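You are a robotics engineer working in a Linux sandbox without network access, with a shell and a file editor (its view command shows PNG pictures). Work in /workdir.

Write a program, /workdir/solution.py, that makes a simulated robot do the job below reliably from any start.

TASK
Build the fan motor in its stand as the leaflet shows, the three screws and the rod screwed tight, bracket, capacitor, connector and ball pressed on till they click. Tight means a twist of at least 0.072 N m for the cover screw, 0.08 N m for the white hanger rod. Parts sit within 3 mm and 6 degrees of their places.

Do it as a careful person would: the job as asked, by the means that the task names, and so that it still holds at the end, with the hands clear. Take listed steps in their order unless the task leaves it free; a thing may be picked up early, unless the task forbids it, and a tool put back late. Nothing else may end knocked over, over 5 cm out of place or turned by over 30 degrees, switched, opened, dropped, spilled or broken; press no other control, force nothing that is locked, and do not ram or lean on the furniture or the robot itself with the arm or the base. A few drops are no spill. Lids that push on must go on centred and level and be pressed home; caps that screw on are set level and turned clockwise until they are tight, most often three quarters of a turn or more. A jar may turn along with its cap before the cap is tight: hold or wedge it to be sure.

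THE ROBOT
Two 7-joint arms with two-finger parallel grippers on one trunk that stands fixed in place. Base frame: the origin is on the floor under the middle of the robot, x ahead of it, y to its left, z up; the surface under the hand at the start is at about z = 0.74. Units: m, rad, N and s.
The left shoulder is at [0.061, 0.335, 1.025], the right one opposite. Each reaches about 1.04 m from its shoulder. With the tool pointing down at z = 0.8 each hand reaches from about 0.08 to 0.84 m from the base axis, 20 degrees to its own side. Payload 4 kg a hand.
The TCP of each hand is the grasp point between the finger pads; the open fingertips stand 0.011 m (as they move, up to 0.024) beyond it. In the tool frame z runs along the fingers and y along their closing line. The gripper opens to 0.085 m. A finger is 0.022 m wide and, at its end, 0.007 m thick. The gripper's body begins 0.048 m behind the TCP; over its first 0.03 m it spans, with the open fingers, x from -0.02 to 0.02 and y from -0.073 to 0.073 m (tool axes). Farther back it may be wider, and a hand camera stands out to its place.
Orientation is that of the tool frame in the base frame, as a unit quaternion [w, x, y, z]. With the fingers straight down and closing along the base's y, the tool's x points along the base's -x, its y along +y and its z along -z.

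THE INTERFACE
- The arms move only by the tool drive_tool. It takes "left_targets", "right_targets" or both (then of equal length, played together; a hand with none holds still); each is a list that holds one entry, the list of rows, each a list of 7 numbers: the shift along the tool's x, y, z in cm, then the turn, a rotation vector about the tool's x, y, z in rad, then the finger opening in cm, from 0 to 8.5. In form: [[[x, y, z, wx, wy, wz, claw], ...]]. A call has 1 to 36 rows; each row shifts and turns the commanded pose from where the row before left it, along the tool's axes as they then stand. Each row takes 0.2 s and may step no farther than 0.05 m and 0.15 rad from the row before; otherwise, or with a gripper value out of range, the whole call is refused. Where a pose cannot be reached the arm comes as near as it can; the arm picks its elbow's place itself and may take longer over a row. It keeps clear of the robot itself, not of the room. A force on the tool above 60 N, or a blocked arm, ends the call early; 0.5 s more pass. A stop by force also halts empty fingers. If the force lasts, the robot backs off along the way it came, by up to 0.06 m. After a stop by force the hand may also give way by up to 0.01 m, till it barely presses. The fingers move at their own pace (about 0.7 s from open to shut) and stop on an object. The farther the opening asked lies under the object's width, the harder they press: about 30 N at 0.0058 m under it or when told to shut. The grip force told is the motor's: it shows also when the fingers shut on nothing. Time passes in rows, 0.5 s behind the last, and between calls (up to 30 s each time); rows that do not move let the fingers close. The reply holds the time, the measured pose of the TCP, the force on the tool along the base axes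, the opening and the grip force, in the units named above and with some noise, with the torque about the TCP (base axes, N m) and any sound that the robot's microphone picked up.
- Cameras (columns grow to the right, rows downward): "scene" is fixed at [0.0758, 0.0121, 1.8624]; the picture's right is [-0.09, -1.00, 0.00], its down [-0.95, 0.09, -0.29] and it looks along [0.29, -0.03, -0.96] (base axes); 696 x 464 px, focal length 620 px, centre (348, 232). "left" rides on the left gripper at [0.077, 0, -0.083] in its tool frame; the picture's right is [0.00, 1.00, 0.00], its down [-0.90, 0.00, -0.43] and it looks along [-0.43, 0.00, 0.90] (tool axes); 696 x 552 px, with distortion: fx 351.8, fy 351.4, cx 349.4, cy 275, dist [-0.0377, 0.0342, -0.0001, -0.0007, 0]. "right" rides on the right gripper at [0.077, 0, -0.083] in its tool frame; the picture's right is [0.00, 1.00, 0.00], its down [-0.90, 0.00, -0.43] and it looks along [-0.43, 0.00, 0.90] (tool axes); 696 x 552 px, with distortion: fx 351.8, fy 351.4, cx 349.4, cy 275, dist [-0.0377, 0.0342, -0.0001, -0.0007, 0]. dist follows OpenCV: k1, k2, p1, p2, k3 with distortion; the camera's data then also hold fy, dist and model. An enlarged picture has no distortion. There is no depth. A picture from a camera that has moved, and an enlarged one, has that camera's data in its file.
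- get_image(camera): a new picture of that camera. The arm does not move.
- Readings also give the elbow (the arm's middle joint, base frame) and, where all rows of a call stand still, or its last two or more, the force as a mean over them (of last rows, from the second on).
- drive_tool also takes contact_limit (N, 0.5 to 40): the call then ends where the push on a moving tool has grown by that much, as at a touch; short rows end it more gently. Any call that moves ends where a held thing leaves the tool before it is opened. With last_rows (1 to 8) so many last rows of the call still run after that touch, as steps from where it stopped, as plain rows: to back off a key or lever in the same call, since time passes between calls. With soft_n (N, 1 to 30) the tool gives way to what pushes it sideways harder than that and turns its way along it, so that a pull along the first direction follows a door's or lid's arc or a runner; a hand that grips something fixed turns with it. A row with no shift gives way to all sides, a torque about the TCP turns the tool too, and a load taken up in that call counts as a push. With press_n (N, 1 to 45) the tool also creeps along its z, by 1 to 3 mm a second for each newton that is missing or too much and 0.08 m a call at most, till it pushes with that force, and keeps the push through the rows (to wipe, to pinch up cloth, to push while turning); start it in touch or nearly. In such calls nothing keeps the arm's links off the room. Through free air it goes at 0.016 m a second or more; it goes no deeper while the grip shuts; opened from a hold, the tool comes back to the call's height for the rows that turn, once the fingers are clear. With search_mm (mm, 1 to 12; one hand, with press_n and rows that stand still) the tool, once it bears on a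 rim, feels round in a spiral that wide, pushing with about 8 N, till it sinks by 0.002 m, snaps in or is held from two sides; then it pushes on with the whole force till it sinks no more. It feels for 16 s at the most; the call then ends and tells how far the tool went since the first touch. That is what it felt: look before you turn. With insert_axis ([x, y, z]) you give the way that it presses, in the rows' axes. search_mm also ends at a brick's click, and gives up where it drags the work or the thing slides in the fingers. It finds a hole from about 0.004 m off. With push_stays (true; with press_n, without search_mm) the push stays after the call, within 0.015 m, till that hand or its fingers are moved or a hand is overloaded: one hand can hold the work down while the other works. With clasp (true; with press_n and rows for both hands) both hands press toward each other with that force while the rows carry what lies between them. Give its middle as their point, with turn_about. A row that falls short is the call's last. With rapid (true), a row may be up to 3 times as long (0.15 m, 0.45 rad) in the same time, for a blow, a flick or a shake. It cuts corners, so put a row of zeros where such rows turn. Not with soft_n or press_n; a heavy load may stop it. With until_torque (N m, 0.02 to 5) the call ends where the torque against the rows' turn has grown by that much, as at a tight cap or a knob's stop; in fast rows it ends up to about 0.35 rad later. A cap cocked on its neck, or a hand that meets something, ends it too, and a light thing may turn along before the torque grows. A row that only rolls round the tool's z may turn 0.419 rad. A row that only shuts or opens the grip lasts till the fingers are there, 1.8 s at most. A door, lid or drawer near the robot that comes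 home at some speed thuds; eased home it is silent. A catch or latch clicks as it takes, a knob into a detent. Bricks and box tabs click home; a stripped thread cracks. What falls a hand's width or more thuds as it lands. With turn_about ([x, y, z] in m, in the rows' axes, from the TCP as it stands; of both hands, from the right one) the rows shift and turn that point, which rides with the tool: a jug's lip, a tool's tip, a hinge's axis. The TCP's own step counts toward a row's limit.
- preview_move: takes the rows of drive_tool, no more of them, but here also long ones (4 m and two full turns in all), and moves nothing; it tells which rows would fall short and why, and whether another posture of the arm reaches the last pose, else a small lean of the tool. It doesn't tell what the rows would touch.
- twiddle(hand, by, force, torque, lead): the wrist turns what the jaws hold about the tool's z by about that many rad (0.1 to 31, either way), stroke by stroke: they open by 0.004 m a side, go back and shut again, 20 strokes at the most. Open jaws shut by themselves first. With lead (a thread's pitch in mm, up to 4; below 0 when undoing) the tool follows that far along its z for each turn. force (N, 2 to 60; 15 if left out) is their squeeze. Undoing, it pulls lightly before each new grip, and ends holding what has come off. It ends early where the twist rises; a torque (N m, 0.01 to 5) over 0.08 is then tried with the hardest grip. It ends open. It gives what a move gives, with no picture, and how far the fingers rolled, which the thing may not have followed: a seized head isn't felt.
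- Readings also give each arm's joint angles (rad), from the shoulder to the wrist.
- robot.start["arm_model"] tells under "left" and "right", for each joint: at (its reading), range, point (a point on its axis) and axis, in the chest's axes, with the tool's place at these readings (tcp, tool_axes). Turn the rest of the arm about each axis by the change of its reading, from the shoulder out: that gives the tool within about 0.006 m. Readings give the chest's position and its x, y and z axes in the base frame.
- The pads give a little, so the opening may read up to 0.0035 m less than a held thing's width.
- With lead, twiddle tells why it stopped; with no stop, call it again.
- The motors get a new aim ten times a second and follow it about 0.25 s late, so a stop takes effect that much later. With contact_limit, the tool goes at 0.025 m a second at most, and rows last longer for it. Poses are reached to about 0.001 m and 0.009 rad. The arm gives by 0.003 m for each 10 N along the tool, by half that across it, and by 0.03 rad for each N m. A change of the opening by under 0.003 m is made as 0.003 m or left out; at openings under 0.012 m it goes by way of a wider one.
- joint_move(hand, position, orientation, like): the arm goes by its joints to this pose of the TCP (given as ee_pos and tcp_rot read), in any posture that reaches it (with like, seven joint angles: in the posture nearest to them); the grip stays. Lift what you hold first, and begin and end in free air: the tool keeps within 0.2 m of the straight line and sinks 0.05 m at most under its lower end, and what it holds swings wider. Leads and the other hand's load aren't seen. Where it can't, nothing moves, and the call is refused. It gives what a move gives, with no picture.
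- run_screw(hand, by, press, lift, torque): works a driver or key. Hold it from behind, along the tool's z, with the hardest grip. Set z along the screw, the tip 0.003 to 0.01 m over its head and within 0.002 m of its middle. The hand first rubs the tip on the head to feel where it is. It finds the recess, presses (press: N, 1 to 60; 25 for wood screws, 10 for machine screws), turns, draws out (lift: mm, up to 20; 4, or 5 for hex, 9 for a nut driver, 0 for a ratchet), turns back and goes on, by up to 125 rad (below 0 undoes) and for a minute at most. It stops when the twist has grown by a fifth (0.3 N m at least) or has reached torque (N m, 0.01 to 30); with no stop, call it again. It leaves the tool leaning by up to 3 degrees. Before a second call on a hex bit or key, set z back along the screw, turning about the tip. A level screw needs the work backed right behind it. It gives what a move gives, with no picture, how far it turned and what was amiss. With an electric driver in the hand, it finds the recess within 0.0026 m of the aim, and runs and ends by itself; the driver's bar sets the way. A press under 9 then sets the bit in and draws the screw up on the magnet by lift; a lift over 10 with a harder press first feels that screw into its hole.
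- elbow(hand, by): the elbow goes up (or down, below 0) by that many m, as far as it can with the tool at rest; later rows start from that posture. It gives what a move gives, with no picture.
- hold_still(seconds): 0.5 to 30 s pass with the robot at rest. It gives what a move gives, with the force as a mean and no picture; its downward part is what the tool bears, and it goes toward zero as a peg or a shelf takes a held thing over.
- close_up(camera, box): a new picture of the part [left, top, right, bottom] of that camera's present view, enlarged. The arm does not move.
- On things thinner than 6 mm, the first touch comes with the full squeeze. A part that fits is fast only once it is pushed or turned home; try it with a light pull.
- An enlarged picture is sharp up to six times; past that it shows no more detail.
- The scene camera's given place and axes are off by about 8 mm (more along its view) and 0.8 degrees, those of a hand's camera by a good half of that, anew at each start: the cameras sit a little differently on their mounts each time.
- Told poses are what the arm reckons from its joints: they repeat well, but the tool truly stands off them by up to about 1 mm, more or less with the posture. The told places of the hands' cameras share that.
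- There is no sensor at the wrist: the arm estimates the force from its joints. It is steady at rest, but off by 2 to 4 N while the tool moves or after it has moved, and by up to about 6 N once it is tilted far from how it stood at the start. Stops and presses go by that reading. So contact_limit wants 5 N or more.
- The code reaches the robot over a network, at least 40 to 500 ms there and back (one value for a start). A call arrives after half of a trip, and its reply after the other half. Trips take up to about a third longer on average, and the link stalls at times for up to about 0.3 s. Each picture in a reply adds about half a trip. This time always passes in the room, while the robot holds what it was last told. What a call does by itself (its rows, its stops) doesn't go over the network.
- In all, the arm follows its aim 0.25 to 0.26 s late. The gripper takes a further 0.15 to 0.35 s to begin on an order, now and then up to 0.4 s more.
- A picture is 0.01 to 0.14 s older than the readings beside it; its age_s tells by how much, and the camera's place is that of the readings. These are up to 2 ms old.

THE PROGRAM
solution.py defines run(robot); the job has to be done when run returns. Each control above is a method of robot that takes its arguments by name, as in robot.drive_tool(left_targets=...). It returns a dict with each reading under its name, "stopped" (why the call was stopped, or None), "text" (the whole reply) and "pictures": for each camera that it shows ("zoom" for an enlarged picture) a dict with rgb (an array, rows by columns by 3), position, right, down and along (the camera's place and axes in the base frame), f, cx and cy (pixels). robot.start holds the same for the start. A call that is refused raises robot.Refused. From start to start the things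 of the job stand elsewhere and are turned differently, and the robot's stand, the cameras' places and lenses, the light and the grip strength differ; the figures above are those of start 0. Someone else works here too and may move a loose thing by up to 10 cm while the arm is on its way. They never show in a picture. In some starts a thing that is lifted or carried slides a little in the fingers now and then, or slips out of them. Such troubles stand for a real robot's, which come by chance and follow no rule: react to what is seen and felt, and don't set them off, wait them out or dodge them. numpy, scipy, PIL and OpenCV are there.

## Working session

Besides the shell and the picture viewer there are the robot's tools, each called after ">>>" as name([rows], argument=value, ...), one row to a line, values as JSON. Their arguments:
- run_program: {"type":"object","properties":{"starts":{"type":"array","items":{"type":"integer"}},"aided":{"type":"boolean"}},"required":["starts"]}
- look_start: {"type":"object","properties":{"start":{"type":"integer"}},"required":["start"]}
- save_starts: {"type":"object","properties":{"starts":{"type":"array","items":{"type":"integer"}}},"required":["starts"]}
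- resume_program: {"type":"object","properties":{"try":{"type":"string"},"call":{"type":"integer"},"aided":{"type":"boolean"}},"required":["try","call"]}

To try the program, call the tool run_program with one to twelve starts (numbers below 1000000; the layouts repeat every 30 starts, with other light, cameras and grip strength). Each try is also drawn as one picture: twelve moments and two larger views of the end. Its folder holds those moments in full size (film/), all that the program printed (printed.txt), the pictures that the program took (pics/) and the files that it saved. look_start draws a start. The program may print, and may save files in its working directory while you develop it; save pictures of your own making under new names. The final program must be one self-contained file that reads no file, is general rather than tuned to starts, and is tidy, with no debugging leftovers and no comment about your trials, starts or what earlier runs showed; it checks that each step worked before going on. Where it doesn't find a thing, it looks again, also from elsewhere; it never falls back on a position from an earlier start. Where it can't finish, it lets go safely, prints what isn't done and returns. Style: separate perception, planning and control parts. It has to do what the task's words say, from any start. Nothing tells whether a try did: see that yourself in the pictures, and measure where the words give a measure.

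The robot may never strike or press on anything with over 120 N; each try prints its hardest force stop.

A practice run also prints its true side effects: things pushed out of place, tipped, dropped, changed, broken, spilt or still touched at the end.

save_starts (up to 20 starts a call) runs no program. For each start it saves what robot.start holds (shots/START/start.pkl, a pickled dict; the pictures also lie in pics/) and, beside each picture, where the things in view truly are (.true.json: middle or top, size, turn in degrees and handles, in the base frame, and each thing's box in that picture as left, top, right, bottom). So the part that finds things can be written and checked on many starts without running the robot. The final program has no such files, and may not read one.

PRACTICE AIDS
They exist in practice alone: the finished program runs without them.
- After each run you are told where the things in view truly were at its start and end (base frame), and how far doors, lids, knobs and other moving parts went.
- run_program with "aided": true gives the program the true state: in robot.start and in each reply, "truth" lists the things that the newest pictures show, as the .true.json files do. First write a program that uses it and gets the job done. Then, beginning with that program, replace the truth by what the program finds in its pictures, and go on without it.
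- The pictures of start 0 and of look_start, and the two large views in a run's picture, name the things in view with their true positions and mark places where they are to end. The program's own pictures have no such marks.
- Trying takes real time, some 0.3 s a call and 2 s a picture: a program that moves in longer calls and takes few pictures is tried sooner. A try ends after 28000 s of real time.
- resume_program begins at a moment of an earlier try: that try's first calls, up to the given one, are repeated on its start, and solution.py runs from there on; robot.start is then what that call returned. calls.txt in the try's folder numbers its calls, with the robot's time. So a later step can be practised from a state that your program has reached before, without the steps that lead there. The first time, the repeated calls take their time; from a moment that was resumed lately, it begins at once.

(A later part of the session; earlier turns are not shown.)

```bash
cd /workdir && cat src/d_perception.py
```

```text
# ======================================================================================
# Perception
# ======================================================================================

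# Spans of log(red / green), log(blue / green) and log brightness against the picture's median.
COLOURS = {
    'light': ((-0.4, 0.4), (-0.4, 0.4), (0.05, 9)),
    'pale': ((-0.13, 0.08), (-0.14, 0.2), (-0.15, 9)),
    'grey': ((-0.13, 0.14), (-0.25, 0.2), (-0.7, 9)),
    'black': ((-0.13, 0.09), (-0.1, 0.22), (-9, -0.25)),
    'blue': ((-9, -0.1), (0.3, 9), (-9, 9)),
    'brass': ((0.0, 0.38), (-9, -0.48), (-9, 9)),
    'lime': ((-0.13, 0.1), (-0.6, 0.15), (-0.5, 9)),
    'copper': ((0.33, 9), (-9, 0), (-9, 9)),
    'brown': ((0.12, 0.45), (-0.4, 0), (-9, -0.26)),
    'green': ((-0.4, -0.13), (-0.2, 0.1), (-0.7, 0.7)),
}
COLOUR_BLUR = 0.03, 0.05, 0.1
LEAST_QUALITY, FAIR_QUALITY, GOOD_QUALITY = 0.3, 0.5, 0.65

# How far a thing may be expected to be off, along and about x, y and z.
LOOSE = (5 * MM, 5 * MM, 5 * MM, 0.3, 0.3, 0.3)
LEVEL = (5 * MM, 5 * MM, 0.05 * MM, 0.001, 0.001, 0.3)
BUILT_IN = (MM, MM, 0.01 * MM, 0.0005, 0.0005, 0.02)
HELD = (MM, MM, 0.01 * MM, 0.0005, 0.0005, 0.0005)
SPOTTED = (3 * MM, 3 * MM, 3 * MM, 0.05, 0.05, 0.05)


class View:
    """An enlarged picture with the place of its camera."""

    def __init__(self, picture, camera_error=Pose(), white=np.ones(3), hands=()):
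        axes = np.array([picture['right'], picture['down'], picture['along']]).T
        self.told = Pose(picture['position'], orthonormal(axes))
        self.camera = self.told @ camera_error
        self.focal, self.centre = picture['f'], np.array([picture['cx'], picture['cy']]) - 0.5
        self.rgb = cv2.GaussianBlur(picture['rgb'].astype(np.float32), (0, 0), 0.9)
        self.size = np.array(self.rgb.shape[1::-1])
        self.white, self.hands = white, hands
        self.explain([])

    def project(self, points):
        seen = self.camera.inv() @ points
        return seen[..., :2] / np.maximum(seen[..., 2:], 0.01) * self.focal + self.centre

    def inside(self, pixels):
        u, v = pixels[..., 0], pixels[..., 1]
        return (u > 2) & (v > 2) & (u < self.size[0] - 3) & (v < self.size[1] - 3)

    def pixel_size(self, point):
        return (self.camera.inv() @ point)[2] / self.focal

    def ground(self, pixels, height):
        rays = np.c_[(pixels - self.centre) / self.focal, np.ones(len(pixels))] @ self.camera.R.T
        return self.camera.p + rays * (height - self.camera.p[2]) / np.minimum(rays[:, 2:], -0.3)

    def colour(self, name):
        """How much each pixel is of that colour, from 0 to 1. Steel is what is greyer than its surroundings."""
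        if name not in self.maps:
            red, green, blue = cv2.split(np.log((self.rgb + 8) / np.float32(self.white)))
            if name == 'steel':
                chroma = np.hypot(red - green, blue - green)
                around = cv2.medianBlur(np.uint8(np.minimum(chroma, 1) * 255), 71) / np.float32(255)
                share = np.clip(0.5 + (0.65 * around - chroma) / 0.06, 0, 1)
            else:
                values = red - green, blue - green, green - np.median(green[::4, ::4])
                share = np.prod([np.clip(0.5 + np.minimum(value - low, high - value) / (2 * blur), 0, 1)
                                 for value, (low, high), blur in zip(values, COLOURS[name], COLOUR_BLUR)], 0)
            self.maps[name] = share * self.unexplained
        return self.maps[name]

    def explain(self, things):
        """Takes note of things in the view: they hide edges, and their colours are not those of other things."""
        self.blinds = [thing for thing in [*things, *self.hands] if self.inside(self.project(thing.skin)).any()]
        self.maps, self.unexplained = {}, np.ones(self.rgb.shape[:2], np.uint8)
        for thing in self.blinds:
            if thing.shape is not STRIP and thing not in self.hands:
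                pixels, radius = self.project(thing.skin), int(3.5 * MM / self.pixel_size(thing.middle))
                for pixel in pixels[self.inside(pixels)].astype(int).tolist():
                    cv2.circle(self.unexplained, pixel, radius, 0, -1)

    def grain(self, blur):
        """The direction of the edges near each pixel, as the cosine and sine of twice its angle."""
        blur = round(max(blur, 0.8), 1)
        if blur not in self.maps:
            light = np.log(self.rgb + 30)
            dx, dy = cv2.Sobel(light, -1, 1, 0, scale=1 / 8), cv2.Sobel(light, -1, 0, 1, scale=1 / 8)
            xx, yy, xy = (cv2.GaussianBlur(product.sum(2), (0, 0), blur) for product in (dx * dx, dy * dy, dx * dy))
            self.maps[blur] = np.dstack([xx - yy, 2 * xy]) / (xx + yy + 0.025 ** 2)[..., None]
        return self.maps[blur]

    def project_shifted(self, points, shifts):
        seen = np.float32(self.camera.inv() @ points) + np.float32(shifts @ self.camera.R)[:, None]
        return seen[..., :2] * (np.float32(self.focal) / np.maximum(seen[..., 2:], 0.01)) + np.float32(self.centre)

    def paint_score(self, shape, pose, shifts=np.zeros((1, 3))):
        """How well the colours agree with a thing at each of the shifts, from 0 to 1."""
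        scores = []
        for name, shows, points in shape.coat(pose):
            pixels = self.project_shifted(pose @ points, shifts)
            share = sample(self.colour(name), pixels)
            scores.append(((share if shows else 1 - share) * self.inside(pixels)).mean(1))
        return np.prod(scores, axis=0) ** (2 / max(len(scores), 2))

    def edge_score(self, shape, pose, shifts=np.zeros((1, 3)), slack=0.0):
        """The share of a thing's edges that the picture bears out, at each of the shifts."""
        points, directions = self.outline(shape, pose)
        if len(points) < 8:
            return np.zeros(len(shifts))
        du, dv = unit(self.project(points + directions * 0.1 * MM) - self.project(points)).T
        pixels = self.project_shifted(points, shifts)
        grain = sample(self.grain(slack / self.pixel_size(pose.p)), pixels)
        agreement = grain[..., 0] * (dv * dv - du * du) - grain[..., 1] * 2 * du * dv
        return (np.maximum(agreement, 0) ** 2 * self.inside(pixels)).mean(1)

    def outline(self, shape, pose):
        """Points and directions of the edges that this view can show of a thing."""
        edges = shape.outline(pose.inv() @ self.camera.p)
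        points, directions = pose @ edges[:, :3], edges[:, 3:] @ pose.R.T
        clear = np.ones(len(points), bool)
        for blind in self.blinds:
            clear &= ~blind.hides(points, self.camera.p)
        return points[clear], directions[clear]

    def edge_offsets(self, points, directions, reach):
        """How far from each point, across its edge, the picture shows an edge."""
        across = unit(np.cross(directions, points - self.camera.p))
        pixel = self.pixel_size(points.mean(0))
        reach = max(reach / pixel, 2)
        steps = np.arange(-int(reach) - 2, int(reach) + 3)
        pixels = self.project(points[:, None] + across[:, None] * steps[:, None] * pixel)
        profile = sample(self.rgb, pixels)
        slope = length(profile[:, 2:] - profile[:, :-2]) / (profile.mean((1, 2))[:, None] + 30)
        before, here, after = slope[:, :-2], slope[:, 1:-1], slope[:, 2:]
        merit = ((here >= before) & (here > after)) * here * np.exp(-(steps[2:-2] / reach) ** 2)
        best = np.arange(len(points)), merit.argmax(1)
        fine = 0.5 * (before[best] - after[best]) / np.minimum(before[best] - 2 * here[best] + after[best], -1e-6)
        weight = np.clip(merit[best] / 0.1 - 0.3, 0, 1) * self.inside(pixels).all(1)
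        return (steps[2:-2][best[1]] + np.clip(fine, -1, 1)) * pixel, across, weight


def sample(image, pixels):
    flat = np.float32(pixels).reshape(-1, 2)
    rows = np.resize(flat, (len(flat) // 1024 + 1, 1024, 2))
    values = cv2.remap(image, rows, None, cv2.INTER_LINEAR, borderMode=cv2.BORDER_REPLICATE)
    return values.reshape(-1, *image.shape[2:])[:len(flat)].reshape(pixels.shape[:-1] + image.shape[2:])


def fit(shape, pose, views, reach=2 * MM, leeway=LOOSE, axes=np.eye(3)):
    """Moves a thing till its edges lie on those in the views. The leeway says how far it may be
    expected to shift along and to turn about the axes."""
    start, stiffness = pose, (0.3 * MM / np.array(leeway)) ** 2
    for reach in np.geomspace(reach, 0.3 * MM, 7):
        middle = pose @ shape.middle
        rows, offsets, weights = [np.zeros((0, 6))], [[]], [[]]
        for view in views:
            points, directions = view.outline(shape, pose)
            if len(points):
                offset, across, weight = view.edge_offsets(points, directions, reach)
                rows.append(np.c_[across @ axes, np.cross(points - middle, across) @ axes])
                offsets.append(offset)
                weights.append(weight)
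        rows, offsets, weights = np.vstack(rows), np.concatenate(offsets), np.concatenate(weights)
        back = np.r_[(start @ shape.middle - middle) @ axes, turn_vector(start.R @ pose.R.T) @ axes]
        step = np.zeros(6)
        for _ in range(4):
            trust = weights / (1 + ((offsets - rows @ step) / (reach / 3)) ** 2)
            step = np.linalg.solve(rows.T @ (rows * trust[:, None]) + np.diag(stiffness),
                                   rows.T @ (trust * offsets) + stiffness * back)
        pose = pose.turned(turn(axes @ step[3:]), middle).shifted(axes @ step[:3])
    return pose


def evidence(shape, pose, views):
    return np.mean([view.edge_score(shape, pose)[0] for view in views])


def quality(shape, pose, views):
    """How well the views bear a thing out by its edges and its paints, from 0 to 1."""
    def merit(view):
        shown = len(view.outline(shape, pose)[0]) / max(len(shape.outline(pose.inv() @ view.camera.p)), 1)
        edges, paints = np.r_[view.edge_score(shape, pose), view.paint_score(shape, pose)] ** shape.cues
        return shown ** 0.5 * edges * (0.1 + 0.9 * paints)

    return np.mean([merit(view) for view in views])


def grid(low, high, step):
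    x, y = np.meshgrid(*(np.arange(low[k], high[k] + step / 2, step) for k in (0, 1)), indexing='ij')
    return np.c_[x.ravel(), y.ravel(), np.zeros(x.size)]


def sightings(view, shape, floor, most, near=None, lies=None):
    """The likeliest places of a shape that rests at the floor's height: first by colour, then by edges."""
    corners = view.ground(view.size * np.array([[0, 0], [0, 1], [1, 0], [1, 1]]), floor)
    coarse, fine = np.clip(shape.size / 5, 2 * MM, 6 * MM), max(0.7 * MM, shape.size / 50)
    low, high = (corners.min(0), corners.max(0)) if near is None else (near[0] - near[1], near[0] + near[1])
    places = grid(low, high, coarse) + Z * floor
    pixels, across = view.project(places), int(2.5 * shape.size / view.pixel_size(places.mean(0)))
    nearby = cv2.blur(view.colour(shape.paints[0][0]), (across, across))
    places = places[view.inside(pixels) & (sample(nearby, pixels) > 0.015)]
    nudges = grid(-coarse * np.ones(2), coarse * np.ones(2), fine)
    found = []
    for lie in (lies or shape.lies) if len(places) else ():
        period = 2 * np.pi if lie.tilt > 0.1 else 2 * np.pi / shape.turns if shape.turns else 0
        count = int(period * shape.size / (2 * coarse)) + 1
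        yaws = np.arange(count) * period / count
        scores = np.array([view.paint_score(shape, upright((0, 0, 0), yaw) @ lie, places) for yaw in yaws])
        for _ in range(most):
            best = scores.max(0).argmax()
            place, fitness = places[best], scores[:, best].copy()
            if fitness.max() < 0.25:
                break
            scores[:, length(places - place) < max(0.8 * shape.size, 3 * coarse)] = 0
            steps = int(coarse / fine) + 1 if period else 1
            trials = []
            for yaw in yaws[fitness >= 0.7 * fitness.max()]:
                for offset in ((np.arange(steps) + 0.5) / steps - 0.5) * period / count:
                    pose = upright(place, yaw + offset) @ lie
                    score = view.edge_score(shape, pose, nudges, fine / 2) + 0.3 * view.paint_score(shape, pose, nudges)
                    trials.append((score.max(), pose.shifted(nudges[score.argmax()])))
            found.append(max(trials, key=lambda trial: trial[0])[1])
    return found


def fitted(shape, start, views, reach, leeway=LOOSE, axes=np.eye(3)):
    pose = fit(shape, start, views, reach, leeway, axes)
    return Thing(shape, pose, quality(shape, pose, views))


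def settle(shape, pose, views, bench):
    """Fits a loose thing: level on a board or on the bare bench, or leaning if that explains the views better."""
    pivot, footing = pose @ shape.paints[0][2].mean(0), Thing(shape, pose).footing
    sight = (pivot - views[0].camera.p) / (pivot - views[0].camera.p)[2]
    flatten = swing(footing.axis, Z)
    level, footing = pose.turned(flatten, pivot), footing.turned(flatten, pivot)
    around = (pose @ shape.middle) * [1, 1, 0] + ring_points(shape.size + 3 * MM, bench, 2 * MM)
    bare = float(sample(views[0].colour('green'), views[0].project(around)).mean())
    floors = [bench + BOARD_HEIGHT] * (bare < 0.9) + [bench] * (bare > 0.2)
    best = finest(fitted(shape, level.shifted(sight * (floor - footing.p[2])), views, 2 * MM, LEVEL) for floor in floors)
    if shape.leans and 0.03 < best.quality < (0.8 if bare > 0.1 else 0.45):
        bearings = np.linspace(0, 2 * np.pi, max(8, int(shape.size / (3 * MM))), endpoint=False)
        starts = [pose] + [level.turned(turn(heading(bearing) * shape.leans), pivot) for bearing in bearings]
        tilted = finest(fitted(shape, start, views, max(2 * MM, shape.size / 20)) for start in starts)
        if tilted.quality > best.quality + 0.07:
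            return tilted
    return best


def finest(things):
    return max(things, key=lambda thing: thing.quality, default=None)


def spot(shape, guess, views, reach, turns=()):
    """Finds a thing in mid-air or on other things. It is within reach of the guess, or of the guess after
    one of the turns."""
    shifts = np.array(list(itertools.product(np.linspace(-reach, reach, 13), repeat=3)))
    trials = []
    for vector in [0 * Z, *turns]:
        pose = guess.turned(turn(vector), guess @ shape.middle)
        scores = sum(view.edge_score(shape, pose, shifts, reach / 12) for view in views)
        pose = fit(shape, pose.shifted(shifts[scores.argmax()]), views, reach / 5, SPOTTED)
        trials.append(Thing(shape, pose, evidence(shape, pose, views) - 0.06 * bool(trials)))
    return finest(trials)


def swings(axis):
    """The turns that a thing may have made between the pads."""
    return [axis * angle * DEG for angle in (-24, -12, 12, 24)]


def perched(shape, guess, views):
    """Finds a part that rests on the motor or its stand, maybe askew."""
    return spot(shape, guess, views, 9 * MM, [heading(k * np.pi / 2) * min(0.25, 5 * MM / shape.size) for k in range(4)])


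def held_pose(thing, tool, views):
    """Where a thing is between the fingers. The first view, the hand's own, tells that best, but not whether the
    thing has slid along the fingers or swung between them. A view from the side does, if it is by more than a little."""
    shape, pose = thing.shape, thing.pose
    seen = spot(shape, pose, views, 3 * MM)
    if seen.quality < GOOD_QUALITY:
        seen = max(seen, spot(shape, pose, views, 7 * MM, swings(tool.R[:, 1])),
                   key=lambda trial: trial.quality + 0.04 * (trial is seen))
    if len(views) > 1 and seen.quality > LEAST_QUALITY:
        swung, slid = seen.pose.R @ pose.R.T, (seen.middle - thing.middle) @ tool.R
        if length(turn_vector(swung)) * shape.size > 0.8 * MM:
            pose = pose.turned(swung, thing.middle)
        pose = pose.shifted(tool.R @ (slid * [1, 1, abs(slid[2]) > 1.2 * MM]))
    return fit(shape, pose, views[:1], 1.2 * MM, HELD, tool.R)


def screw_head(screw, view):
    """Where a screw in the motor is, seen from above."""
    shifts = grid(-2.5 * MM * np.ones(2), 2.5 * MM * np.ones(2), 0.25 * MM)
    start = screw.shifted(shifts[view.edge_score(SCREW, screw, shifts, 0.15 * MM).argmax()])
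    return fit(SCREW, start, [view], 0.5 * MM, BUILT_IN)


def likeness(screw, before, after):
    """How alike two views from one place show the cross in a screw's head: near 1 if it has not turned."""
    top = screw.p + Z * 20 * MM
    disc = np.vstack([ring_points(radius * MM, 0, 0.15 * MM) for radius in np.arange(0.6, 2.5, 0.2)])
    shifts = grid(-0.8 * MM * np.ones(2), 0.8 * MM * np.ones(2), 0.08 * MM)
    old = sample(before.rgb, before.project(top + disc)).mean(-1)
    new = sample(after.rgb, after.project_shifted(top + disc, shifts)).mean(-1)
    return np.max(unit(new - new.mean(1, keepdims=True)) @ unit(old - old.mean()))


def looks_seated(thing, views):
    """Whether the views bear a part out where it is to be, and not better higher up or askew."""
    free = fit(thing.shape, thing.pose, views)
    astray = abs(free.p[2] - thing.pose.p[2]) > 1.8 * MM or free.tilt > 5 * DEG
    there, elsewhere = (evidence(thing.shape, pose, views) for pose in (thing.pose, free))
    return there > LEAST_QUALITY and not (astray and elsewhere > there + 0.12)


def recognise(views, shapes, bench, known):
    """The things of these shapes that the views show, beside the known ones. Large things come first, so
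    that no part of one is taken for a small thing."""
    found = []
    for shape in sorted(set(shapes), key=lambda shape: -shape.size):
        count, others, candidates, chosen = shapes.count(shape), [*known, *found], [], []
        for view in views:
            view.explain(others)
        for lie in shape.lies:
            if len(chosen) == count and chosen[-1].quality > GOOD_QUALITY:
                break
            candidates += [settle(shape, pose, [view], bench) for view in views
                           for pose in sightings(view, shape, bench + BOARD_HEIGHT, count + 2, lies=[lie])
                           if possible(Thing(shape, pose), others)]
            chosen = []
            for thing in sorted(candidates, key=lambda thing: -thing.quality):
                if len(chosen) < count and thing.quality > LEAST_QUALITY and possible(thing, others + chosen):
                    chosen.append(thing)
        found += chosen
    return found


def find_on_stand(views, shape, motor, known):
    """A thing that has fallen onto the stand or into the motor, in a list; or an empty list."""
    for view in views:
        view.explain([])
    floors = motor.p[2] + np.array([PLATE_HEIGHT - RIM_HEIGHT, -20 * MM, 0, 25 * MM, 55 * MM])
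    guesses = [pose for view in views for floor in floors for pose in sightings(view, shape, floor, 2, (motor.p, 0.1))]
    guesses = sorted(guesses, key=lambda pose: -evidence(shape, pose, views))[:8]
    things = [perched(shape, guess, views) for guess in guesses]
    best = finest(thing for thing in things if possible(thing, [other for other in known if other.shape is shape]))
    return [best] if best and best.quality > FAIR_QUALITY else []


def possible(thing, others):
    """Whether a thing can be where it seems to be. A screw only stands in its strip."""
    if thing.shape is SCREW and thing.pose.tilt < 0.5:
        if not any(other.shape is STRIP and other.distance(thing.pose.p) < 5 * MM for other in others):
            return False
    return not any(clash(thing, other) for other in others)


def clash(a, b):
    """Whether two things would take up the same room."""
    if a.shape is b.shape:
        return length(a.middle - b.middle) < 0.8 * a.shape.size
    if {a.shape, b.shape} == {SCREW, STRIP} or length(a.middle - b.middle) > a.shape.size + b.shape.size:
        return False
    small, large = sorted((a, b), key=lambda thing: thing.shape.size)
    above = small.middle + Z * np.arange(0, 0.06, 3 * MM)[:, None]
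    return large.distance(above).min() < 0 or (large.distance(small.skin) < -MM).mean() > 0.15


def right_way_up(thing, view):
    """The capacitor's larger line of print is the one nearer to its top."""
    if thing.shape is not CAPACITOR or not thing.fallen:
        return thing
    face = spots(np.arange(-13, 13, 0.25), [8], np.linspace(3, 23, 100))
    ink = sample(view.rgb[..., 1], view.project(thing.pose @ face)).reshape(-1, 100).std(0)
    rows = np.flatnonzero(ink > 0.5 * ink.max())
    if np.diff(rows, append=0).argmax() < len(rows) / 2:
        return thing
    return Thing(CAPACITOR, thing.pose.turned(turn(thing.pose.R[:, 1] * np.pi), thing.middle), thing.quality)


class Ground:
    """The top of the bench and of the boards near a thing: what does not show green is taken for a board."""

    def __init__(self, view, point, bench):
        self.bench, self.low = bench, point[:2] - 50 * MM
        cells = grid(self.low, self.low + 100 * MM, MM) + Z * (bench + BOARD_HEIGHT)
        bare = sample(view.colour('green'), view.project(cells)).reshape(101, 101) > 0.5
        self.gap = np.pad(ndimage.distance_transform_edt(ndimage.median_filter(bare, 3)), 1) * MM

    def distance(self, points):
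        gap = self.gap[tuple(np.clip(np.round((points[:, :2] - self.low) / MM).astype(int) + 1, 0, 102).T)]
        above = points[:, 2] - self.bench - BOARD_HEIGHT
        return np.minimum(np.where(gap > 0, np.hypot(gap, np.maximum(above, 0)), above), above + BOARD_HEIGHT)


class Level:
    """Level ground."""

    def __init__(self, height):
        self.height = height

    def distance(self, points):
        return points[:, 2] - self.height


def find_stand(view, bench, near=None):
    """The lower cover, as a camera sees it that may sit some millimetres off its told place."""
    starts = [pose for guess in sightings(view, LOWER_COVER, bench, 2, near) for depth in range(-28, 29, 7)
              for pose in sightings(view, LOWER_COVER, bench + depth * MM, 1, (guess.p, 18 * MM))]
    stand = finest(fitted(LOWER_COVER, start, [view], 3 * MM, LOOSE[:3] + LEVEL[3:]) for start in starts)
    stand = stand and fitted(LOWER_COVER, stand.pose, [view], 1.2 * MM)
    if stand is None or stand.quality < GOOD_QUALITY or stand.pose.tilt > 3.5 * DEG:
        return None
    return stand.pose @ upright((0, 0, 0), wrap(stand.pose.yaw, EAR_ANGLES[1]) - stand.pose.yaw)


def calibrate(sights, rim=None):
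    """How a camera sits off its told place, from its views and where the lower cover seems to be in them; where
    that cover is; and how far the views disagree. The height of the rim, if known, settles what they leave open."""
    views, stands = zip(*sights)
    marks = np.array([heading(angle) * EAR_RADIUS for angle in EAR_ANGLES])
    seen = [(view.camera.inv() @ stand) @ marks for view, stand in zip(views, stands)]

    def unpack(x):
        return Pose(x[:3], turn(x[3:6])), upright([x[6], x[7], rim or x[8]], x[9])

    def misses(x):
        error, cover = unpack(x)
        return np.concatenate([((view.told @ error) @ points - cover @ marks).ravel()
                               for view, points in zip(views, seen)] + [x[:6] * 0.01])

    result = least_squares(misses, np.r_[np.zeros(6), stands[0].p, stands[0].yaw], x_scale=MM)
    return *unpack(result.x), np.abs(result.fun).max()


def white_of(view, stand):
    """The colour that white has in a camera's pictures, from the lower cover's rim."""
    rim = np.median(sample(view.rgb, view.project(stand @ band(0, 65.5))), 0)
    return rim / rim[1]
```

```bash
cd /workdir && cat src/e_planning.py
```

```text
# ======================================================================================
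# Planning
# ======================================================================================

class Failure(Exception):
    """A step did not work out."""


WRIST_TO_TCP, ARM_REACH, ARM_FOLDED = 0.3095, 0.712, 0.27


class Linkage:
    """Kinematics of one arm."""

    def __init__(self, model, chest, side):
        self.chest, self.side, self.limits = chest, side, np.array(model['range'])
        self.at, self.points, self.axes = np.array(model['at']), np.array(model['point']), unit(np.array(model['axis']))
        self.shoulder = chest @ np.r_[self.points[0, :2], self.points[1, 2]]
        self.tool = Pose(model['tcp'], orthonormal(np.array(model['tool_axes']).T))
        self.wall = -np.inf                     # the y of the wall
        self.neighbour = np.zeros((0, 3))       # points along the other arm, where it waits

    def forward(self, joints):
        p, R, points, axes = self.chest.p, self.chest.R, [], []
        for point, axis, angle in zip(self.points, self.axes, joints - self.at):
            points.append(p + R @ point)
            axes.append(R @ axis)
            R = R @ turn(axis * angle)
            p = points[-1] - R @ point
        return Pose(p, R) @ self.tool, np.array(points), np.array(axes)

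    def towards(self, goal, joints, free=np.ones(7)):
        """The least motion of the free joints that brings the tool towards the goal, and how far that is."""
        pose, points, axes = self.forward(joints)
        error = np.r_[goal.p - pose.p, turn_vector(goal.R @ pose.R.T)]
        jacobian = np.vstack([np.cross(axes, pose.p - points).T, axes.T]) * free
        step = np.linalg.solve(jacobian.T @ jacobian + 1e-4 * np.eye(7), jacobian.T @ error)
        return step * 0.5 / max(np.abs(step).max(), 0.5), length(error)

    def bones(self, joints):
        """Points along the arm, from the shoulder to the TCP."""
        pose, points, _ = self.forward(joints)
        return along(np.array([*points[1::2], pose.p]), 0.05)

    def wrist(self, tool):
        """The way from the shoulder to the wrist."""
        return tool.p - tool.axis * WRIST_TO_TCP - self.shoulder

    def azimuth(self, point):
        return bearing_of(point - self.shoulder)

    def roll(self, tool):
        """How far the hand's camera is turned from the side away from the shoulder."""
        return wrap(lean_and_bearing(tool)[1] - bearing_of(self.wrist(tool)))

    def spans(self, tool):
        wrist = self.wrist(tool)
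        return ARM_FOLDED < length(wrist) < ARM_REACH and min(tool.p[1], self.shoulder[1] + wrist[1]) > self.wall + 0.11

    def posture(self, goal):
        """Joint angles that reach the goal with the elbow up and clear of the other arm, or None."""
        if not self.spans(goal):
            return None
        joints = np.array([-self.side * bearing_of(self.wrist(goal)), 0.5, 0, 1.6, 0, 1.1, -self.side * self.roll(goal)])
        for _ in range(20):
            step, miss = self.towards(goal, joints, np.arange(7) != 2)
            if miss < 3 * MM:
                apart = np.all(length(self.bones(joints)[:, None] - self.neighbour) > 0.15)
                return joints if apart and np.all(np.abs(joints) < self.limits[:, 1] - 0.1) else None
            joints += step
        return None

    def elbow_astray(self, joints, leeway=0):
        """Whether the elbow has swung far from its highest place, or towards a wall that is near."""
        shoulder, elbow, wrist = self.forward(joints)[1][1::2]
        left = unit(np.cross(Z, wrist - shoulder))
        swivel = np.arctan2((elbow - shoulder) @ left, (elbow - shoulder) @ np.cross(unit(wrist - shoulder), left))
        return abs(swivel) > 0.45 + 0.35 * leeway or (swivel < -0.06 and elbow[1] < self.wall + 0.12 - 0.02 * leeway)

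    def leg(self, joints, poses):
        """How many of the poses the arm can go through before its elbow has to be raised."""
        for count, pose in enumerate(poses[:24], 1):
            for _ in range(2):
                joints = joints + self.towards(pose, joints)[0]
            if count > 1 and self.elbow_astray(joints, 1):
                break
        return count

    def reaches(self, *goals):
        return all(map(self.spans, goals)) and all(self.posture(goal) is not None for goal in goals)

    def drawn_in(self, tool):
        """The pose, brought towards the shoulder as far as the arm needs."""
        wrist = self.wrist(tool)
        excess = np.hypot(*wrist[:2]) - np.sqrt(max((ARM_REACH - 5 * MM) ** 2 - wrist[2] ** 2, 0))
        return tool.shifted(-heading(bearing_of(wrist)) * max(excess, 0))

    def line(self, start, goal, step, turn_step=0.14):
        """Poses on the straight way to the goal, rolling the way that the wrist has room for."""
        (lean, bearing), (new_lean, new_bearing) = lean_and_bearing(start), lean_and_bearing(goal)
        roll = wrap(new_bearing - bearing)
        if abs(roll) > 0.3:
            roll = bearing_of(self.wrist(goal)) + self.roll(goal) - bearing_of(self.wrist(start)) - self.roll(start)
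        shift, tip = goal.p - start.p, new_lean - lean
        count = int(max(length(shift) / step, (abs(roll) + length(tip)) / turn_step)) + 1
        weights = np.ones(count) if count < 3 else np.r_[0.4, np.ones(count), 0.4]
        return [Pose(start.p + t * shift, turn(lean + t * tip) @ pointing_down(Z, bearing + t * roll).R)
                for t in np.cumsum(weights) / weights.sum()]


class Scene:
    """What is known to be where."""

    def __init__(self):
        self.motor = None       # the lower cover's pose
        self.loose, self.fixtures, self.built = [], [], {}

    @property
    def bench(self):
        return self.motor.p[2] - RIM_HEIGHT if self.motor else BENCH_TOP

    @property
    def things(self):
        return [*self.loose, *self.fixtures, *self.built.values()]

    def over_stand(self, point):
        return np.abs(point - self.motor.p)[:2].max() < 0.095

    def near(self, point, radius, but=None):
        return [thing for thing in self.things
                if thing is not but and length(thing.middle - point) < radius + thing.shape.size]

    def free_spots(self, shape, near, but=None):
        """Places on the boards with room round them, the best first."""
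        spots_ = [self.motor.p * [1, 1, 0] + [x, y * side, self.bench + BOARD_HEIGHT] for side in (-1, 1)
                  for x in np.arange(-0.11, 0.11, 0.015) for y in np.arange(0.17, 0.42, 0.015)]
        others = [thing for thing in self.things if thing is not but]
        gaps = np.min([thing.distance(np.array(spots_) + Z * 7 * MM) for thing in others], axis=0) - shape.size
        merit = np.minimum(gaps, 0.045) - 0.08 * length(spots_ - near)
        return [spots_[k] for k in np.argsort(-merit) if gaps[k] > 0.01]


def room(points, things, enough=0.03):
    """The least distance of the points from the things, as far as it is less than enough."""
    for thing in things:
        offsets = points - thing.middle
        near = points[np.einsum('ij,ij->i', offsets, offsets) < (thing.shape.size + max(enough, 0)) ** 2]
        if len(near):
            enough = min(enough, thing.distance(near).min())
    return enough


def crowding(gap, wanted):
    """The cost of having less room than wanted."""
    return 3 * max(0, 1 - gap / wanted) ** 2


def cheapest(options, judge):
    """The best of (cost, option) pairs. The judge gives a further cost and a result, or None for no good."""
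    least, best = np.inf, None
    for cost, option in sorted(options, key=lambda pair: pair[0]):
        if cost >= least - 0.1:
            break
        verdict = judge(option)
        if verdict and cost + verdict[0] < least:
            least, best = cost + verdict[0], verdict[1]
    return least, best


def route(arm, start, goal, outline, things, floor):
    """Waypoints up, across and down for a hand whose outline, with what it holds, is given in its tool frame."""
    def clear(a, b, margin):
        way = arm.line(a, b, 15 * MM, 0.15)
        points = np.vstack([pose @ outline for pose in way])
        return ((a is start or all(map(arm.spans, way)))
                and points[:, 2].min() > floor + margin and room(points, things, margin) >= margin)

    ends = min(min(room(pose @ outline, things), (pose @ outline)[:, 2].min() - floor) for pose in (start, goal))
    slight = min(ends - MM, 2 * MM)
    near = length((goal.p - start.p)[:2]) < 15 * MM and np.trace(goal.R.T @ start.R) > 2.97
    for margin in (20 * MM, 8 * MM):
        for height in max(start.p[2], goal.p[2]) + np.array([0, 0.02, 0.04, 0.07, 0.1, 0.14, 0.19, 0.25, 0.32]):
            up, over = (arm.drawn_in(pose.shifted(Z * (height - pose.p[2]))) for pose in (start, goal))
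            if clear(up, over, slight if near else margin) and clear(start, up, slight) and clear(over, goal, slight):
                return [pose for pose, last in ((up, start), (over, goal)) if length(pose.p - last.p) > MM] + [goal]
    raise Failure(f'there is no free way to {goal.p.round(3)}')


def viewpoint(arm, wish, outline, things, point, distance, slant, drawback):
    """A tool pose from which the hand's camera sees the point from that distance and slant; if it can be,
    with the camera on the side of the wished bearing, and at a place that has little drawback."""
    azimuth = arm.azimuth(point)

    def judge(option):
        bearing, lean, farther = option
        eye = point + (distance + farther) * (heading(bearing) * np.sin(slant) + Z * np.cos(slant))
        tool = pointing_down(Z, bearing)
        tool = leaning(tool.shifted(eye - tool @ CAMERA_ON_TOOL.p), bearing, max(slant - 32 * DEG, 0), eye)
        tool = leaning(tool, azimuth + np.pi, lean, eye)
        seen = (tool @ CAMERA_ON_TOOL).inv() @ point
        if not arm.spans(tool) or not -0.45 < seen[1] / seen[2] < 0.33 or abs(seen[0] / seen[2]) > 0.5:
            return None
        way_down = np.vstack([tool @ outline + Z * lift for lift in (0, 0.06, 0.12)])
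        if room(way_down, things) < 15 * MM or not arm.reaches(tool):
            return None
        return drawback(eye) + 3 * abs(seen[0] / seen[2]), tool

    bearings = [wish] + [azimuth + k * 20 * DEG for k in range(-8, 9)]
    options = [(1.5 * abs(wrap(bearing - wish)) + 2 * lean + 12 * farther, (bearing, lean, farther))
               for bearing in bearings for lean in np.arange(0, 41, 8) * DEG for farther in (0, 0.03, 0.07, 0.12)]
    tool = cheapest(options, judge)[1]
    if tool is None:
        raise Failure(f'{point.round(3)} cannot be looked at')
    return tool


def plan_look(arm, outline, things, point, distance, slant, bearing):
    """A viewpoint from which nothing hides the point."""
    others = [thing for thing in things if thing.distance(point[None])[0] > 12 * MM]
    return viewpoint(arm, bearing, outline, things, point, distance, slant,
                     lambda eye: 2 * any(thing.hides(point[None], eye)[0] for thing in others))


def plan_side_look(arm, outline, things, part, holder):
    """A viewpoint that shows much of a part in the holder's fingers, and across the sight of the holder's camera."""
    own_sight = unit(holder.pose @ CAMERA_ON_TOOL.p - part.middle)

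    def drawback(eye):
        edges = part.pose @ part.shape.outline(part.pose.inv() @ eye)[:, :3]
        return 4 * holder.hides(edges, eye).mean() + 2 * max(unit(eye - part.middle) @ own_sight, 0) ** 2

    return viewpoint(arm, arm.side * 110 * DEG, outline, things, part.middle, 0.23 + part.shape.size, 58 * DEG, drawback)


# A way to take a thing that rests in one of its lies. Figures are in mm, in the frame of its footing: the
# width between the pads, the heights that the fingertips may have, the point between them and its shifts
# along the pads. The bearings of the camera's side and the greatest lean are in degrees.
Hold = namedtuple('Hold', 'width tips centre shifts bearings leans cost', defaults=[(0, 0), (0,), range(0, 360, 15), 30, 0])
Grasp = namedtuple('Grasp', 'hand tool width opening')

ACROSS_X, ACROSS_Y = (90, 270), (0, 180)

# Holds with which an upright part can be put into the motor.
WORKING_HOLDS = {
    BEARING: [Hold(35, (2.5, 4.5, 7))],
    RING: [Hold(11, (1.5,), 56.5 * heading((k + 90) * DEG)[:2], bearings=(k, k + 180), leans=0) for k in range(0, 360, 20)],
    STATOR: [Hold(14.8, (62, 72), leans=50)],
    SPACER: [Hold(21.5, (1.8, 3.5, 5.5), leans=40)],
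    UPPER_COVER: [Hold(45, (25.5, 28))],
    SCREW: [Hold(8.8, (12.5,), leans=0)],
    COLLAR: [Hold(21.5, (5, 8, 11), shifts=(0, -6, 6))],
    BRACKET: [Hold(21.6, (4.5, 7), bearings=[k + j for k in ACROSS_X for j in (0, -15, 15, -30, 30)])],
    CAPACITOR: [Hold(34, (10, 14), bearings=ACROSS_X, shifts=(0, -5, 5))],
    CONNECTOR: [Hold(28, (8.5, 11), bearings=ACROSS_X, shifts=(0, -5, 5))],
    ROD: [Hold(21.8, (72,))],
    BELL: [Hold(32, (58, 61))],
    BALL: [Hold(46.8, (8, 12))],
}

# Holds for a part that has fallen over. A screw is taken by its foot, to be passed to the other hand. The other
# parts are taken near their tops with the fingers aslant, to be stood upright.
FALLEN_HOLDS = {
    SCREW: [Hold(5, (0.7,), (-13, 0), bearings=ACROSS_Y, leans=0)],
    SPACER: [Hold(21.5, (8, 9.5), (5.7, 0), bearings=ACROSS_Y, leans=55)],
    COLLAR: [Hold(21.5, (8, 9.5), (x, 0), bearings=ACROSS_Y, leans=55) for x in (4, 7)],
    CAPACITOR: [Hold(34, (8, 10), (0, -6), bearings=ACROSS_X, leans=55)],
    CONNECTOR: [Hold(28, (8, 10), (0, -4.5), bearings=ACROSS_X, leans=55)],
    ROD: [Hold(21.8, (8, 10), (10, 0), bearings=ACROSS_Y, leans=55)],
}

# Holds that only serve to lay a part down where there is more room; upright and fallen.
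SHIFTING_HOLDS = {
    (RING, False): [hold._replace(tips=(8.5,)) for hold in WORKING_HOLDS[RING]],
    (SCREW, True): [Hold(8.8, (0.7, 2.5), (x, 0), bearings=ACROSS_Y, leans=10) for x in (0, 8, 15)]
    + [Hold(20 * abs(np.sin(k * DEG)) + 5.6 * abs(np.cos(k * DEG)), (0.7,), (0, 0), (0, -4, 4, -8, 8, -12, 12), (k, k + 180), 0, 1.5)
       for k in range(15, 180, 15)],
    (BRACKET, False): [Hold(39.4, (1.5,), (0, y), bearings=ACROSS_X) for y in (0, -25, 25)],
    (CAPACITOR, False): [Hold(16, (12, 18), bearings=ACROSS_Y, shifts=(0, -10, 10))],
    (CAPACITOR, True): [Hold(34, (3, 8, 11), bearings=ACROSS_X, shifts=(0, -10, 10, -16, 16)),
                        Hold(26, (3, 8, 11), bearings=ACROSS_Y, shifts=(0, -10, 10, -18, 18))],
    (CONNECTOR, False): [Hold(16, (8, 12), bearings=ACROSS_Y, shifts=(0, -10, 10))],
    (CONNECTOR, True): [Hold(18, (3, 8, 11), bearings=ACROSS_Y, shifts=(0, -10, 10))],
}


def tool_poses(holds, footing):
    """All tool poses that the holds allow, with their costs and widths."""
    for hold in holds:
        width, leans = hold.width * MM, range(-hold.leans, hold.leans + 1, 10)
        for (rank, tips), shift, bearing, lean in itertools.product(enumerate(hold.tips), hold.shifts, hold.bearings, leans):
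            contact = np.r_[hold.centre, tips + 4] * MM + heading(bearing * DEG) * shift * MM
            tool = pointing_down(contact + Z * (finger_length(width) - 4 * MM), bearing * DEG)
            tool = footing @ leaning(tool, bearing * DEG, lean * DEG, contact)
            cost = hold.cost + 0.3 * rank + 0.08 * abs(shift) + 0.05 * abs(lean)
            yield cost + 1.2 * angle_between(tool.axis, -Z), tool, width


def plan_grasp(hands, thing, holds, scene, ground, sequel, whim):
    """The best grasp of a thing. The sequel gives the cost of going on from a grasp, or None; the whim
    gives a cost by chance, so that a grasp that has failed is not tried over and over."""
    others = scene.near(thing.middle, 0.2, but=thing)
    hands = [hand for hand in hands if hand.oversees(thing.middle)]

    def judge(grasp):
        hand, tool, width, opening = grasp
        if not hand.arm.spans(tool):
            return None
        wide, shut = gripper(tool, opening).skin, gripper(tool, width + 2 * MM).skin
        sunk = wide + tool.axis * (finger_length(width) - finger_length(opening))
        if ground.distance(sunk).min() < 0.4 * MM or room(shut, [thing], MM) < -0.4 * MM:
            return None
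        gap = room(np.vstack([wide, shut]), others, 6 * MM)
        if gap > 0.8 * MM:
            gap = room(np.vstack([wide + Z * lift * MM for lift in (0, 5, 12, 24, 45)]), [thing, *others], gap)
        if gap < 0.8 * MM or not hand.arm.reaches(tool, above(tool, thing)):
            return None
        further = sequel(grasp)
        return None if further is None else (further + crowding(gap, 5 * MM), grasp)

    options = [(cost + 0.25 * abs(hand.arm.roll(tool)) + 0.4 * narrow + hand.reluctance(thing.middle) + whim(hand, tool),
                Grasp(hand, tool, width, width + play * MM))
               for cost, tool, width in tool_poses(holds, thing.footing) for hand in hands
               for narrow, play in enumerate((14, 8, 4.5))]
    return cheapest(options, judge)[1]


def overhangs(screw, ground):
    """Whether a fallen screw's foot may hang over an edge, where the pads would miss it."""
    return ground.distance(screw.footing @ [-X * 17 * MM])[0] > 5 * MM


def cost_of_righting(grasp, thing):
    """The cost of standing a fallen thing upright with a grasp, or None if the gripper would meet the ground."""
    tool = thing.pose.inv() @ grasp.tool
    gap, lean = gripper(tool, grasp.width + 8 * MM).skin[:, 2].min(), angle_between(tool.axis, -Z)
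    if gap < 1.5 * MM or lean > 58 * DEG:
        return None
    return crowding(gap, 4 * MM) + 3 * lean


def above(tool, thing):
    """The pose from which the fingers go down over a thing, and to which they lift it."""
    return tool.shifted(Z * max(thing.skin[:, 2].max() + 0.035 - tool.p[2], 0.03))


def plan_setting(arm, carried, opening, seat, things, rise, slack, turns, now=None):
    """The best tool pose for putting a part on its seat, given its pose in the tool. The part comes down from
    that rise, and the fingers may be stopped as far above as the slack. The hand's camera is best on the side
    away from the other hand."""
    def judge(tool):
        if not arm.spans(tool):
            return None
        outline = gripper(tool, opening).skin
        gap = room(np.vstack([outline + Z * lift for lift in np.linspace(slack, rise, 4)]), things, 3 * MM)
        highest = tool.shifted(Z * max(rise, 0.045))
        if gap < -0.3 * MM or not arm.reaches(tool, highest):
            return None
        return crowding(gap + MM, 4 * MM) + 0.5 * crowding(ARM_REACH - length(arm.wrist(highest)), 0.03), tool

    yaws = np.arange(turns or 18) * 2 * np.pi / (turns or 18)
    tools = [seat @ upright((0, 0, 0), yaw) @ carried.inv() for yaw in yaws]
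    if now:
        tools = sorted(tools, key=lambda tool: -np.trace(tool.R.T @ now.R))[:1]
    return cheapest([(0.25 * abs(arm.roll(tool)) + 0.4 * (1 - arm.side * tool.R[1, 0]), tool) for tool in tools], judge)


def plan_laying(hand, resting, scene, useful):
    """The tool pose for laying a held part down so that it rests in that way; if it can be, where the part
    will be of use as it then lies."""
    shape, carried, width = hand.load
    options = []
    for rank, place in enumerate(scene.free_spots(shape, hand.pose.p)[:72:6]):
        for yaw in np.arange(8) * np.pi / 4:
            tool = upright(place, yaw) @ resting @ carried.inv()
            wrist_out = max(-tool.axis @ heading(hand.arm.azimuth(place)), 0)
            options.append((0.2 * rank + 0.25 * abs(hand.arm.roll(tool)) + wrist_out, tool))

    def judge(tool):
        outline = np.vstack([gripper(tool, width + 8 * MM).skin, tool @ carried @ shape.skin])
        gap = room(np.vstack([outline, outline + Z * 0.03]), scene.things, 0.015)
        if gap < 4 * MM or not hand.arm.reaches(tool, tool.shifted(Z * 0.05)):
            return None
        return crowding(gap, 0.015) + 3 * (not useful(Thing(shape, tool @ carried))), tool

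    tool = cheapest(options, judge)[1]
    if tool is None:
        raise Failure(f'there is no room to lay down the {shape.name}')
    return tool


def plan_meeting(giver, taker, scene, fits, whim):
    """Where one hand shows the top of a part to the other, each leaning to its own side; and the taker's
    pose in the part's frame. The taker closes across the giver's fingers."""
    shape, carried, width = giver.load
    hold, things = WORKING_HOLDS[shape][0], scene.things
    inward = carried.inv().axis * [1, 1, 0]
    taken_width = hold.width * MM
    origin = Z * (hold.tips[0] * MM + finger_length(taken_width))
    bearings = bearing_of(inward) + np.array([-1, 1]) * np.pi / 2

    def judge(option):
        spot, towards, lean, bearing = option
        top = heading(towards) * np.sin(lean) + Z * np.cos(lean)
        fingers = heading(towards) * np.cos(lean) - Z * np.sin(lean)
        R = np.c_[fingers, np.cross(top, fingers), top] @ turn(-Z * bearing_of(inward))
        part, grip = Pose(spot - R @ shape.middle, R), pointing_down(origin, bearing)
        showing, taking = part @ carried.inv(), part @ grip
        if not (giver.arm.spans(showing) and taker.arm.spans(taking)):
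            return None
        giving, outline = gripper(showing, width + 8 * MM), gripper(taking, taken_width + 10 * MM).skin
        gap = room(np.vstack([giving.skin, outline]), things, 0.04)
        if gap < 0.02 or room(outline, [giving], MM) < 0 or outline[:, 2].min() < scene.bench + 0.04:
            return None
        if not (giver.arm.reaches(showing) and taker.arm.reaches(taking, *backed_off(taking))) or not fits(grip):
            return None
        rolls = abs(giver.arm.roll(showing)) + abs(taker.arm.roll(taking))
        return crowding(gap, 0.04) + 0.25 * rolls + whim(giver, showing), (showing, grip)

    spots_ = [scene.motor.p + [x, y, z] for x in (-0.1, -0.03, 0.04) for y in (-0.3, -0.2, 0.2) for z in (0.04, 0.08, 0.13)]
    options = [(12 * (spot[2] - scene.bench) + 3 * abs(spot[1]) + abs(swerve) + 2 * abs(lean - 45) * DEG,
                (spot, taker.side * np.pi / 2 + swerve, lean * DEG, bearing))
               for spot in spots_ for swerve in (0, -0.4, 0.4) for lean in (45, 35, 55) for bearing in bearings]
    return cheapest(options, judge)[1]


def backed_off(taking):
    """Two poses from which the taker looks at a part that is shown to it; it goes in from the second."""
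    return taking @ Pose([-0.05, 0, -0.06]), taking @ Pose([0, 0, -0.035])


# How fingertips push on a part in the motor: their opening and the height of the part's top, in mm.
PUSHES = {BEARING: (18, 11), STATOR: (0, 104), SPACER: (17.5, 10), UPPER_COVER: (26, 36.6), SCREW: (0, 20),
          COLLAR: (17.5, 18), BRACKET: (25, 3), CAPACITOR: (0, 26), CONNECTOR: (0, 18), ROD: (0, 118), BALL: (20, 22)}


def plan_push(hands, step, scene):
    """The hand that sets its fingertips on a seated part, its pose there, its opening and the rise it starts from."""
    opening, top = np.array(PUSHES[step.shape]) * MM
    carried = pointing_down(Z * (top + finger_length(opening)), np.pi / 2).inv()
    rise = depth_of(step) + 6 * MM
    for hand in hands:
        tool = plan_setting(hand.arm, carried, opening, scene.built[step.name].pose, scene.things, rise, MM, 0)[1]
        if tool:
            return hand, tool, opening, rise
    raise Failure(f'the {step.name} is out of reach')


SCREW_PITCH, ROD_PITCH = 0.8 * MM, 1.5 * MM
WRIST_ROLL = 2.8


def plan_screw_strokes(hands, screw, motor):
    """The hand that turns a screw, how far beside its TCP it holds the head, and the bearings between which
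    it turns. In long strokes the head is held near the pads' edge, so that they stay clear of the cover's dome."""
    def judge(option):
        hand, offset, middle = option
        roll = hand.arm.roll(screw_tool(screw, offset, middle, 0))
        first, last = middle + min(np.pi / 2, WRIST_ROLL - roll), middle - min(np.pi / 2, WRIST_ROLL + roll)
        if not hand.arm.reaches(*(screw_tool(screw, offset, b, 0.025) for b in (first, middle, last))):
            return None
        return last - first + np.pi, (hand, offset, first, middle, last)

    outward = bearing_of(screw.p - motor.p)
    plan = cheapest([(0.5 * rank + length(screw.p - hand.arm.shoulder), (hand, offset, middle))
                     for rank, hand in enumerate(hands)
                     for offset, middle in ((-6.5 * MM, outward), (6.5 * MM, outward + np.pi))], judge)[1]
    if not plan:
        raise Failure('the screw is out of reach')
    return plan


def screw_tool(screw, offset, bearing, lift):
    """The tool pose with its fingertips that far above the underside of a seated screw's head."""
    return pointing_down(screw.p - heading(bearing) * offset + Z * (15 * MM + finger_length(9 * MM) + lift), bearing)


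def plan_rod_turning(hands, rod, bracket, things):
    """The hand that turns the rod with its pose, and the hand that holds the bracket's end with its pose."""
    def judge(option):
        turner, holder, tilt, flip = option
        turning = pointing_down(rod.p + Z * 0.108, turner.arm.azimuth(rod.p))
        contact, towards = np.array([0, holder.side * 28, 6]) * MM, holder.side * np.pi / 2
        holding = bracket @ leaning(pointing_down(contact + Z * 16 * MM, towards + flip), towards, tilt, contact)
        waiting = holding @ Pose(-Z * 0.05)
        gap = room(np.vstack([gripper(pose, 56 * MM).skin for pose in (holding, waiting)]), things, 5 * MM)
        if gap < 2 * MM or not turner.arm.reaches(turning.shifted(Z * 0.04)) or not holder.arm.reaches(holding, waiting):
            return None
        return crowding(gap, 5 * MM), (turner, turning, holder, holding)

    plan = cheapest([(4 * length(rod.p - turner.arm.shoulder) + flip / 2 + abs(tilt - 60) * DEG,
                      (turner, holder, tilt * DEG, flip))
                     for turner, holder in (hands, hands[::-1]) for tilt in (60, 50, 70) for flip in (0, np.pi)], judge)[1]
    if not plan:
        raise Failure('the rod is out of reach')
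    return plan


# A step of the leaflet. The part is set on its mate, at that offset (mm), and enters at the height of the mouth.
# It counts as in when it stops within the entry above its seat; from within the drop it slides in by itself.
Step = namedtuple('Step', 'name shape mate offset mouth entry drop finish')


def leaflet_steps():
    screws = [Step(f'screw {k + 1}', SCREW, 'upper cover', (*(EAR_RADIUS / MM * heading(angle))[:2], -4.7), 10.3, 7.5, 7.5,
                   'tighten screw') for k, angle in enumerate(EAR_ANGLES)]
    return [
        Step('lower bearing', BEARING, 'lower cover', (0, 0, -23.5), -16, 6, 6, None),
        Step('rotor ring', RING, 'lower cover', (0, 0, -7), 0, 8, 8, None),
        Step('stator', STATOR, 'lower bearing', (0, 0, 2.5), 23, 2.5, 2.5, None),
        Step('spacer', SPACER, 'stator', (0, 0, 33), 104, 2.5, 50, None),
        Step('upper bearing', BEARING, 'stator', (0, 0, 43), 104, 2.5, 40, None),
        Step('upper cover', UPPER_COVER, 'lower cover', (0, 0, 0), 72, 2.5, 5, None),
        *screws,
        Step('collar', COLLAR, 'stator', (0, 0, 54), 104, 2, 30, None),
        Step('bracket', BRACKET, 'stator', (0, 0, 72), 104, 4, 12, 'snap'),
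        Step('capacitor', CAPACITOR, 'bracket', (0, 26, 3), 9, 4, 4, 'snap'),
        Step('connector', CONNECTOR, 'bracket', (0, -26, 3), 9, 4, 4, 'snap'),
        Step('rod', ROD, 'stator', (0, 0, 87), 104, 12, 12, 'tighten rod'),
        Step('bell', BELL, 'rod', (0, 0, -23), 118, 18, 50, None),
        Step('ball', BALL, 'rod', (0, 0, 100), 118, 6, 6, 'snap'),
    ]


def seat_of(step, scene):
    """Where a part is to end: under the place where it enters its mate, and square with the motor."""
    mate = scene.built[step.mate]
    x, y, z = np.array(step.offset) * MM
    mouth = mate.pose @ np.array([x, y, step.mouth * MM])
    return upright([*mouth[:2], mate.pose.p[2] + z], mate.pose.yaw if mate.shape.turns else scene.motor.yaw)


def depth_of(step):
    """How far a part goes in."""
    return (step.mouth - step.offset[2]) * MM


def rise_of(step):
    """How far above its seat a part waits, and is looked at, before it goes in."""
    return depth_of(step) + 14 * MM
```

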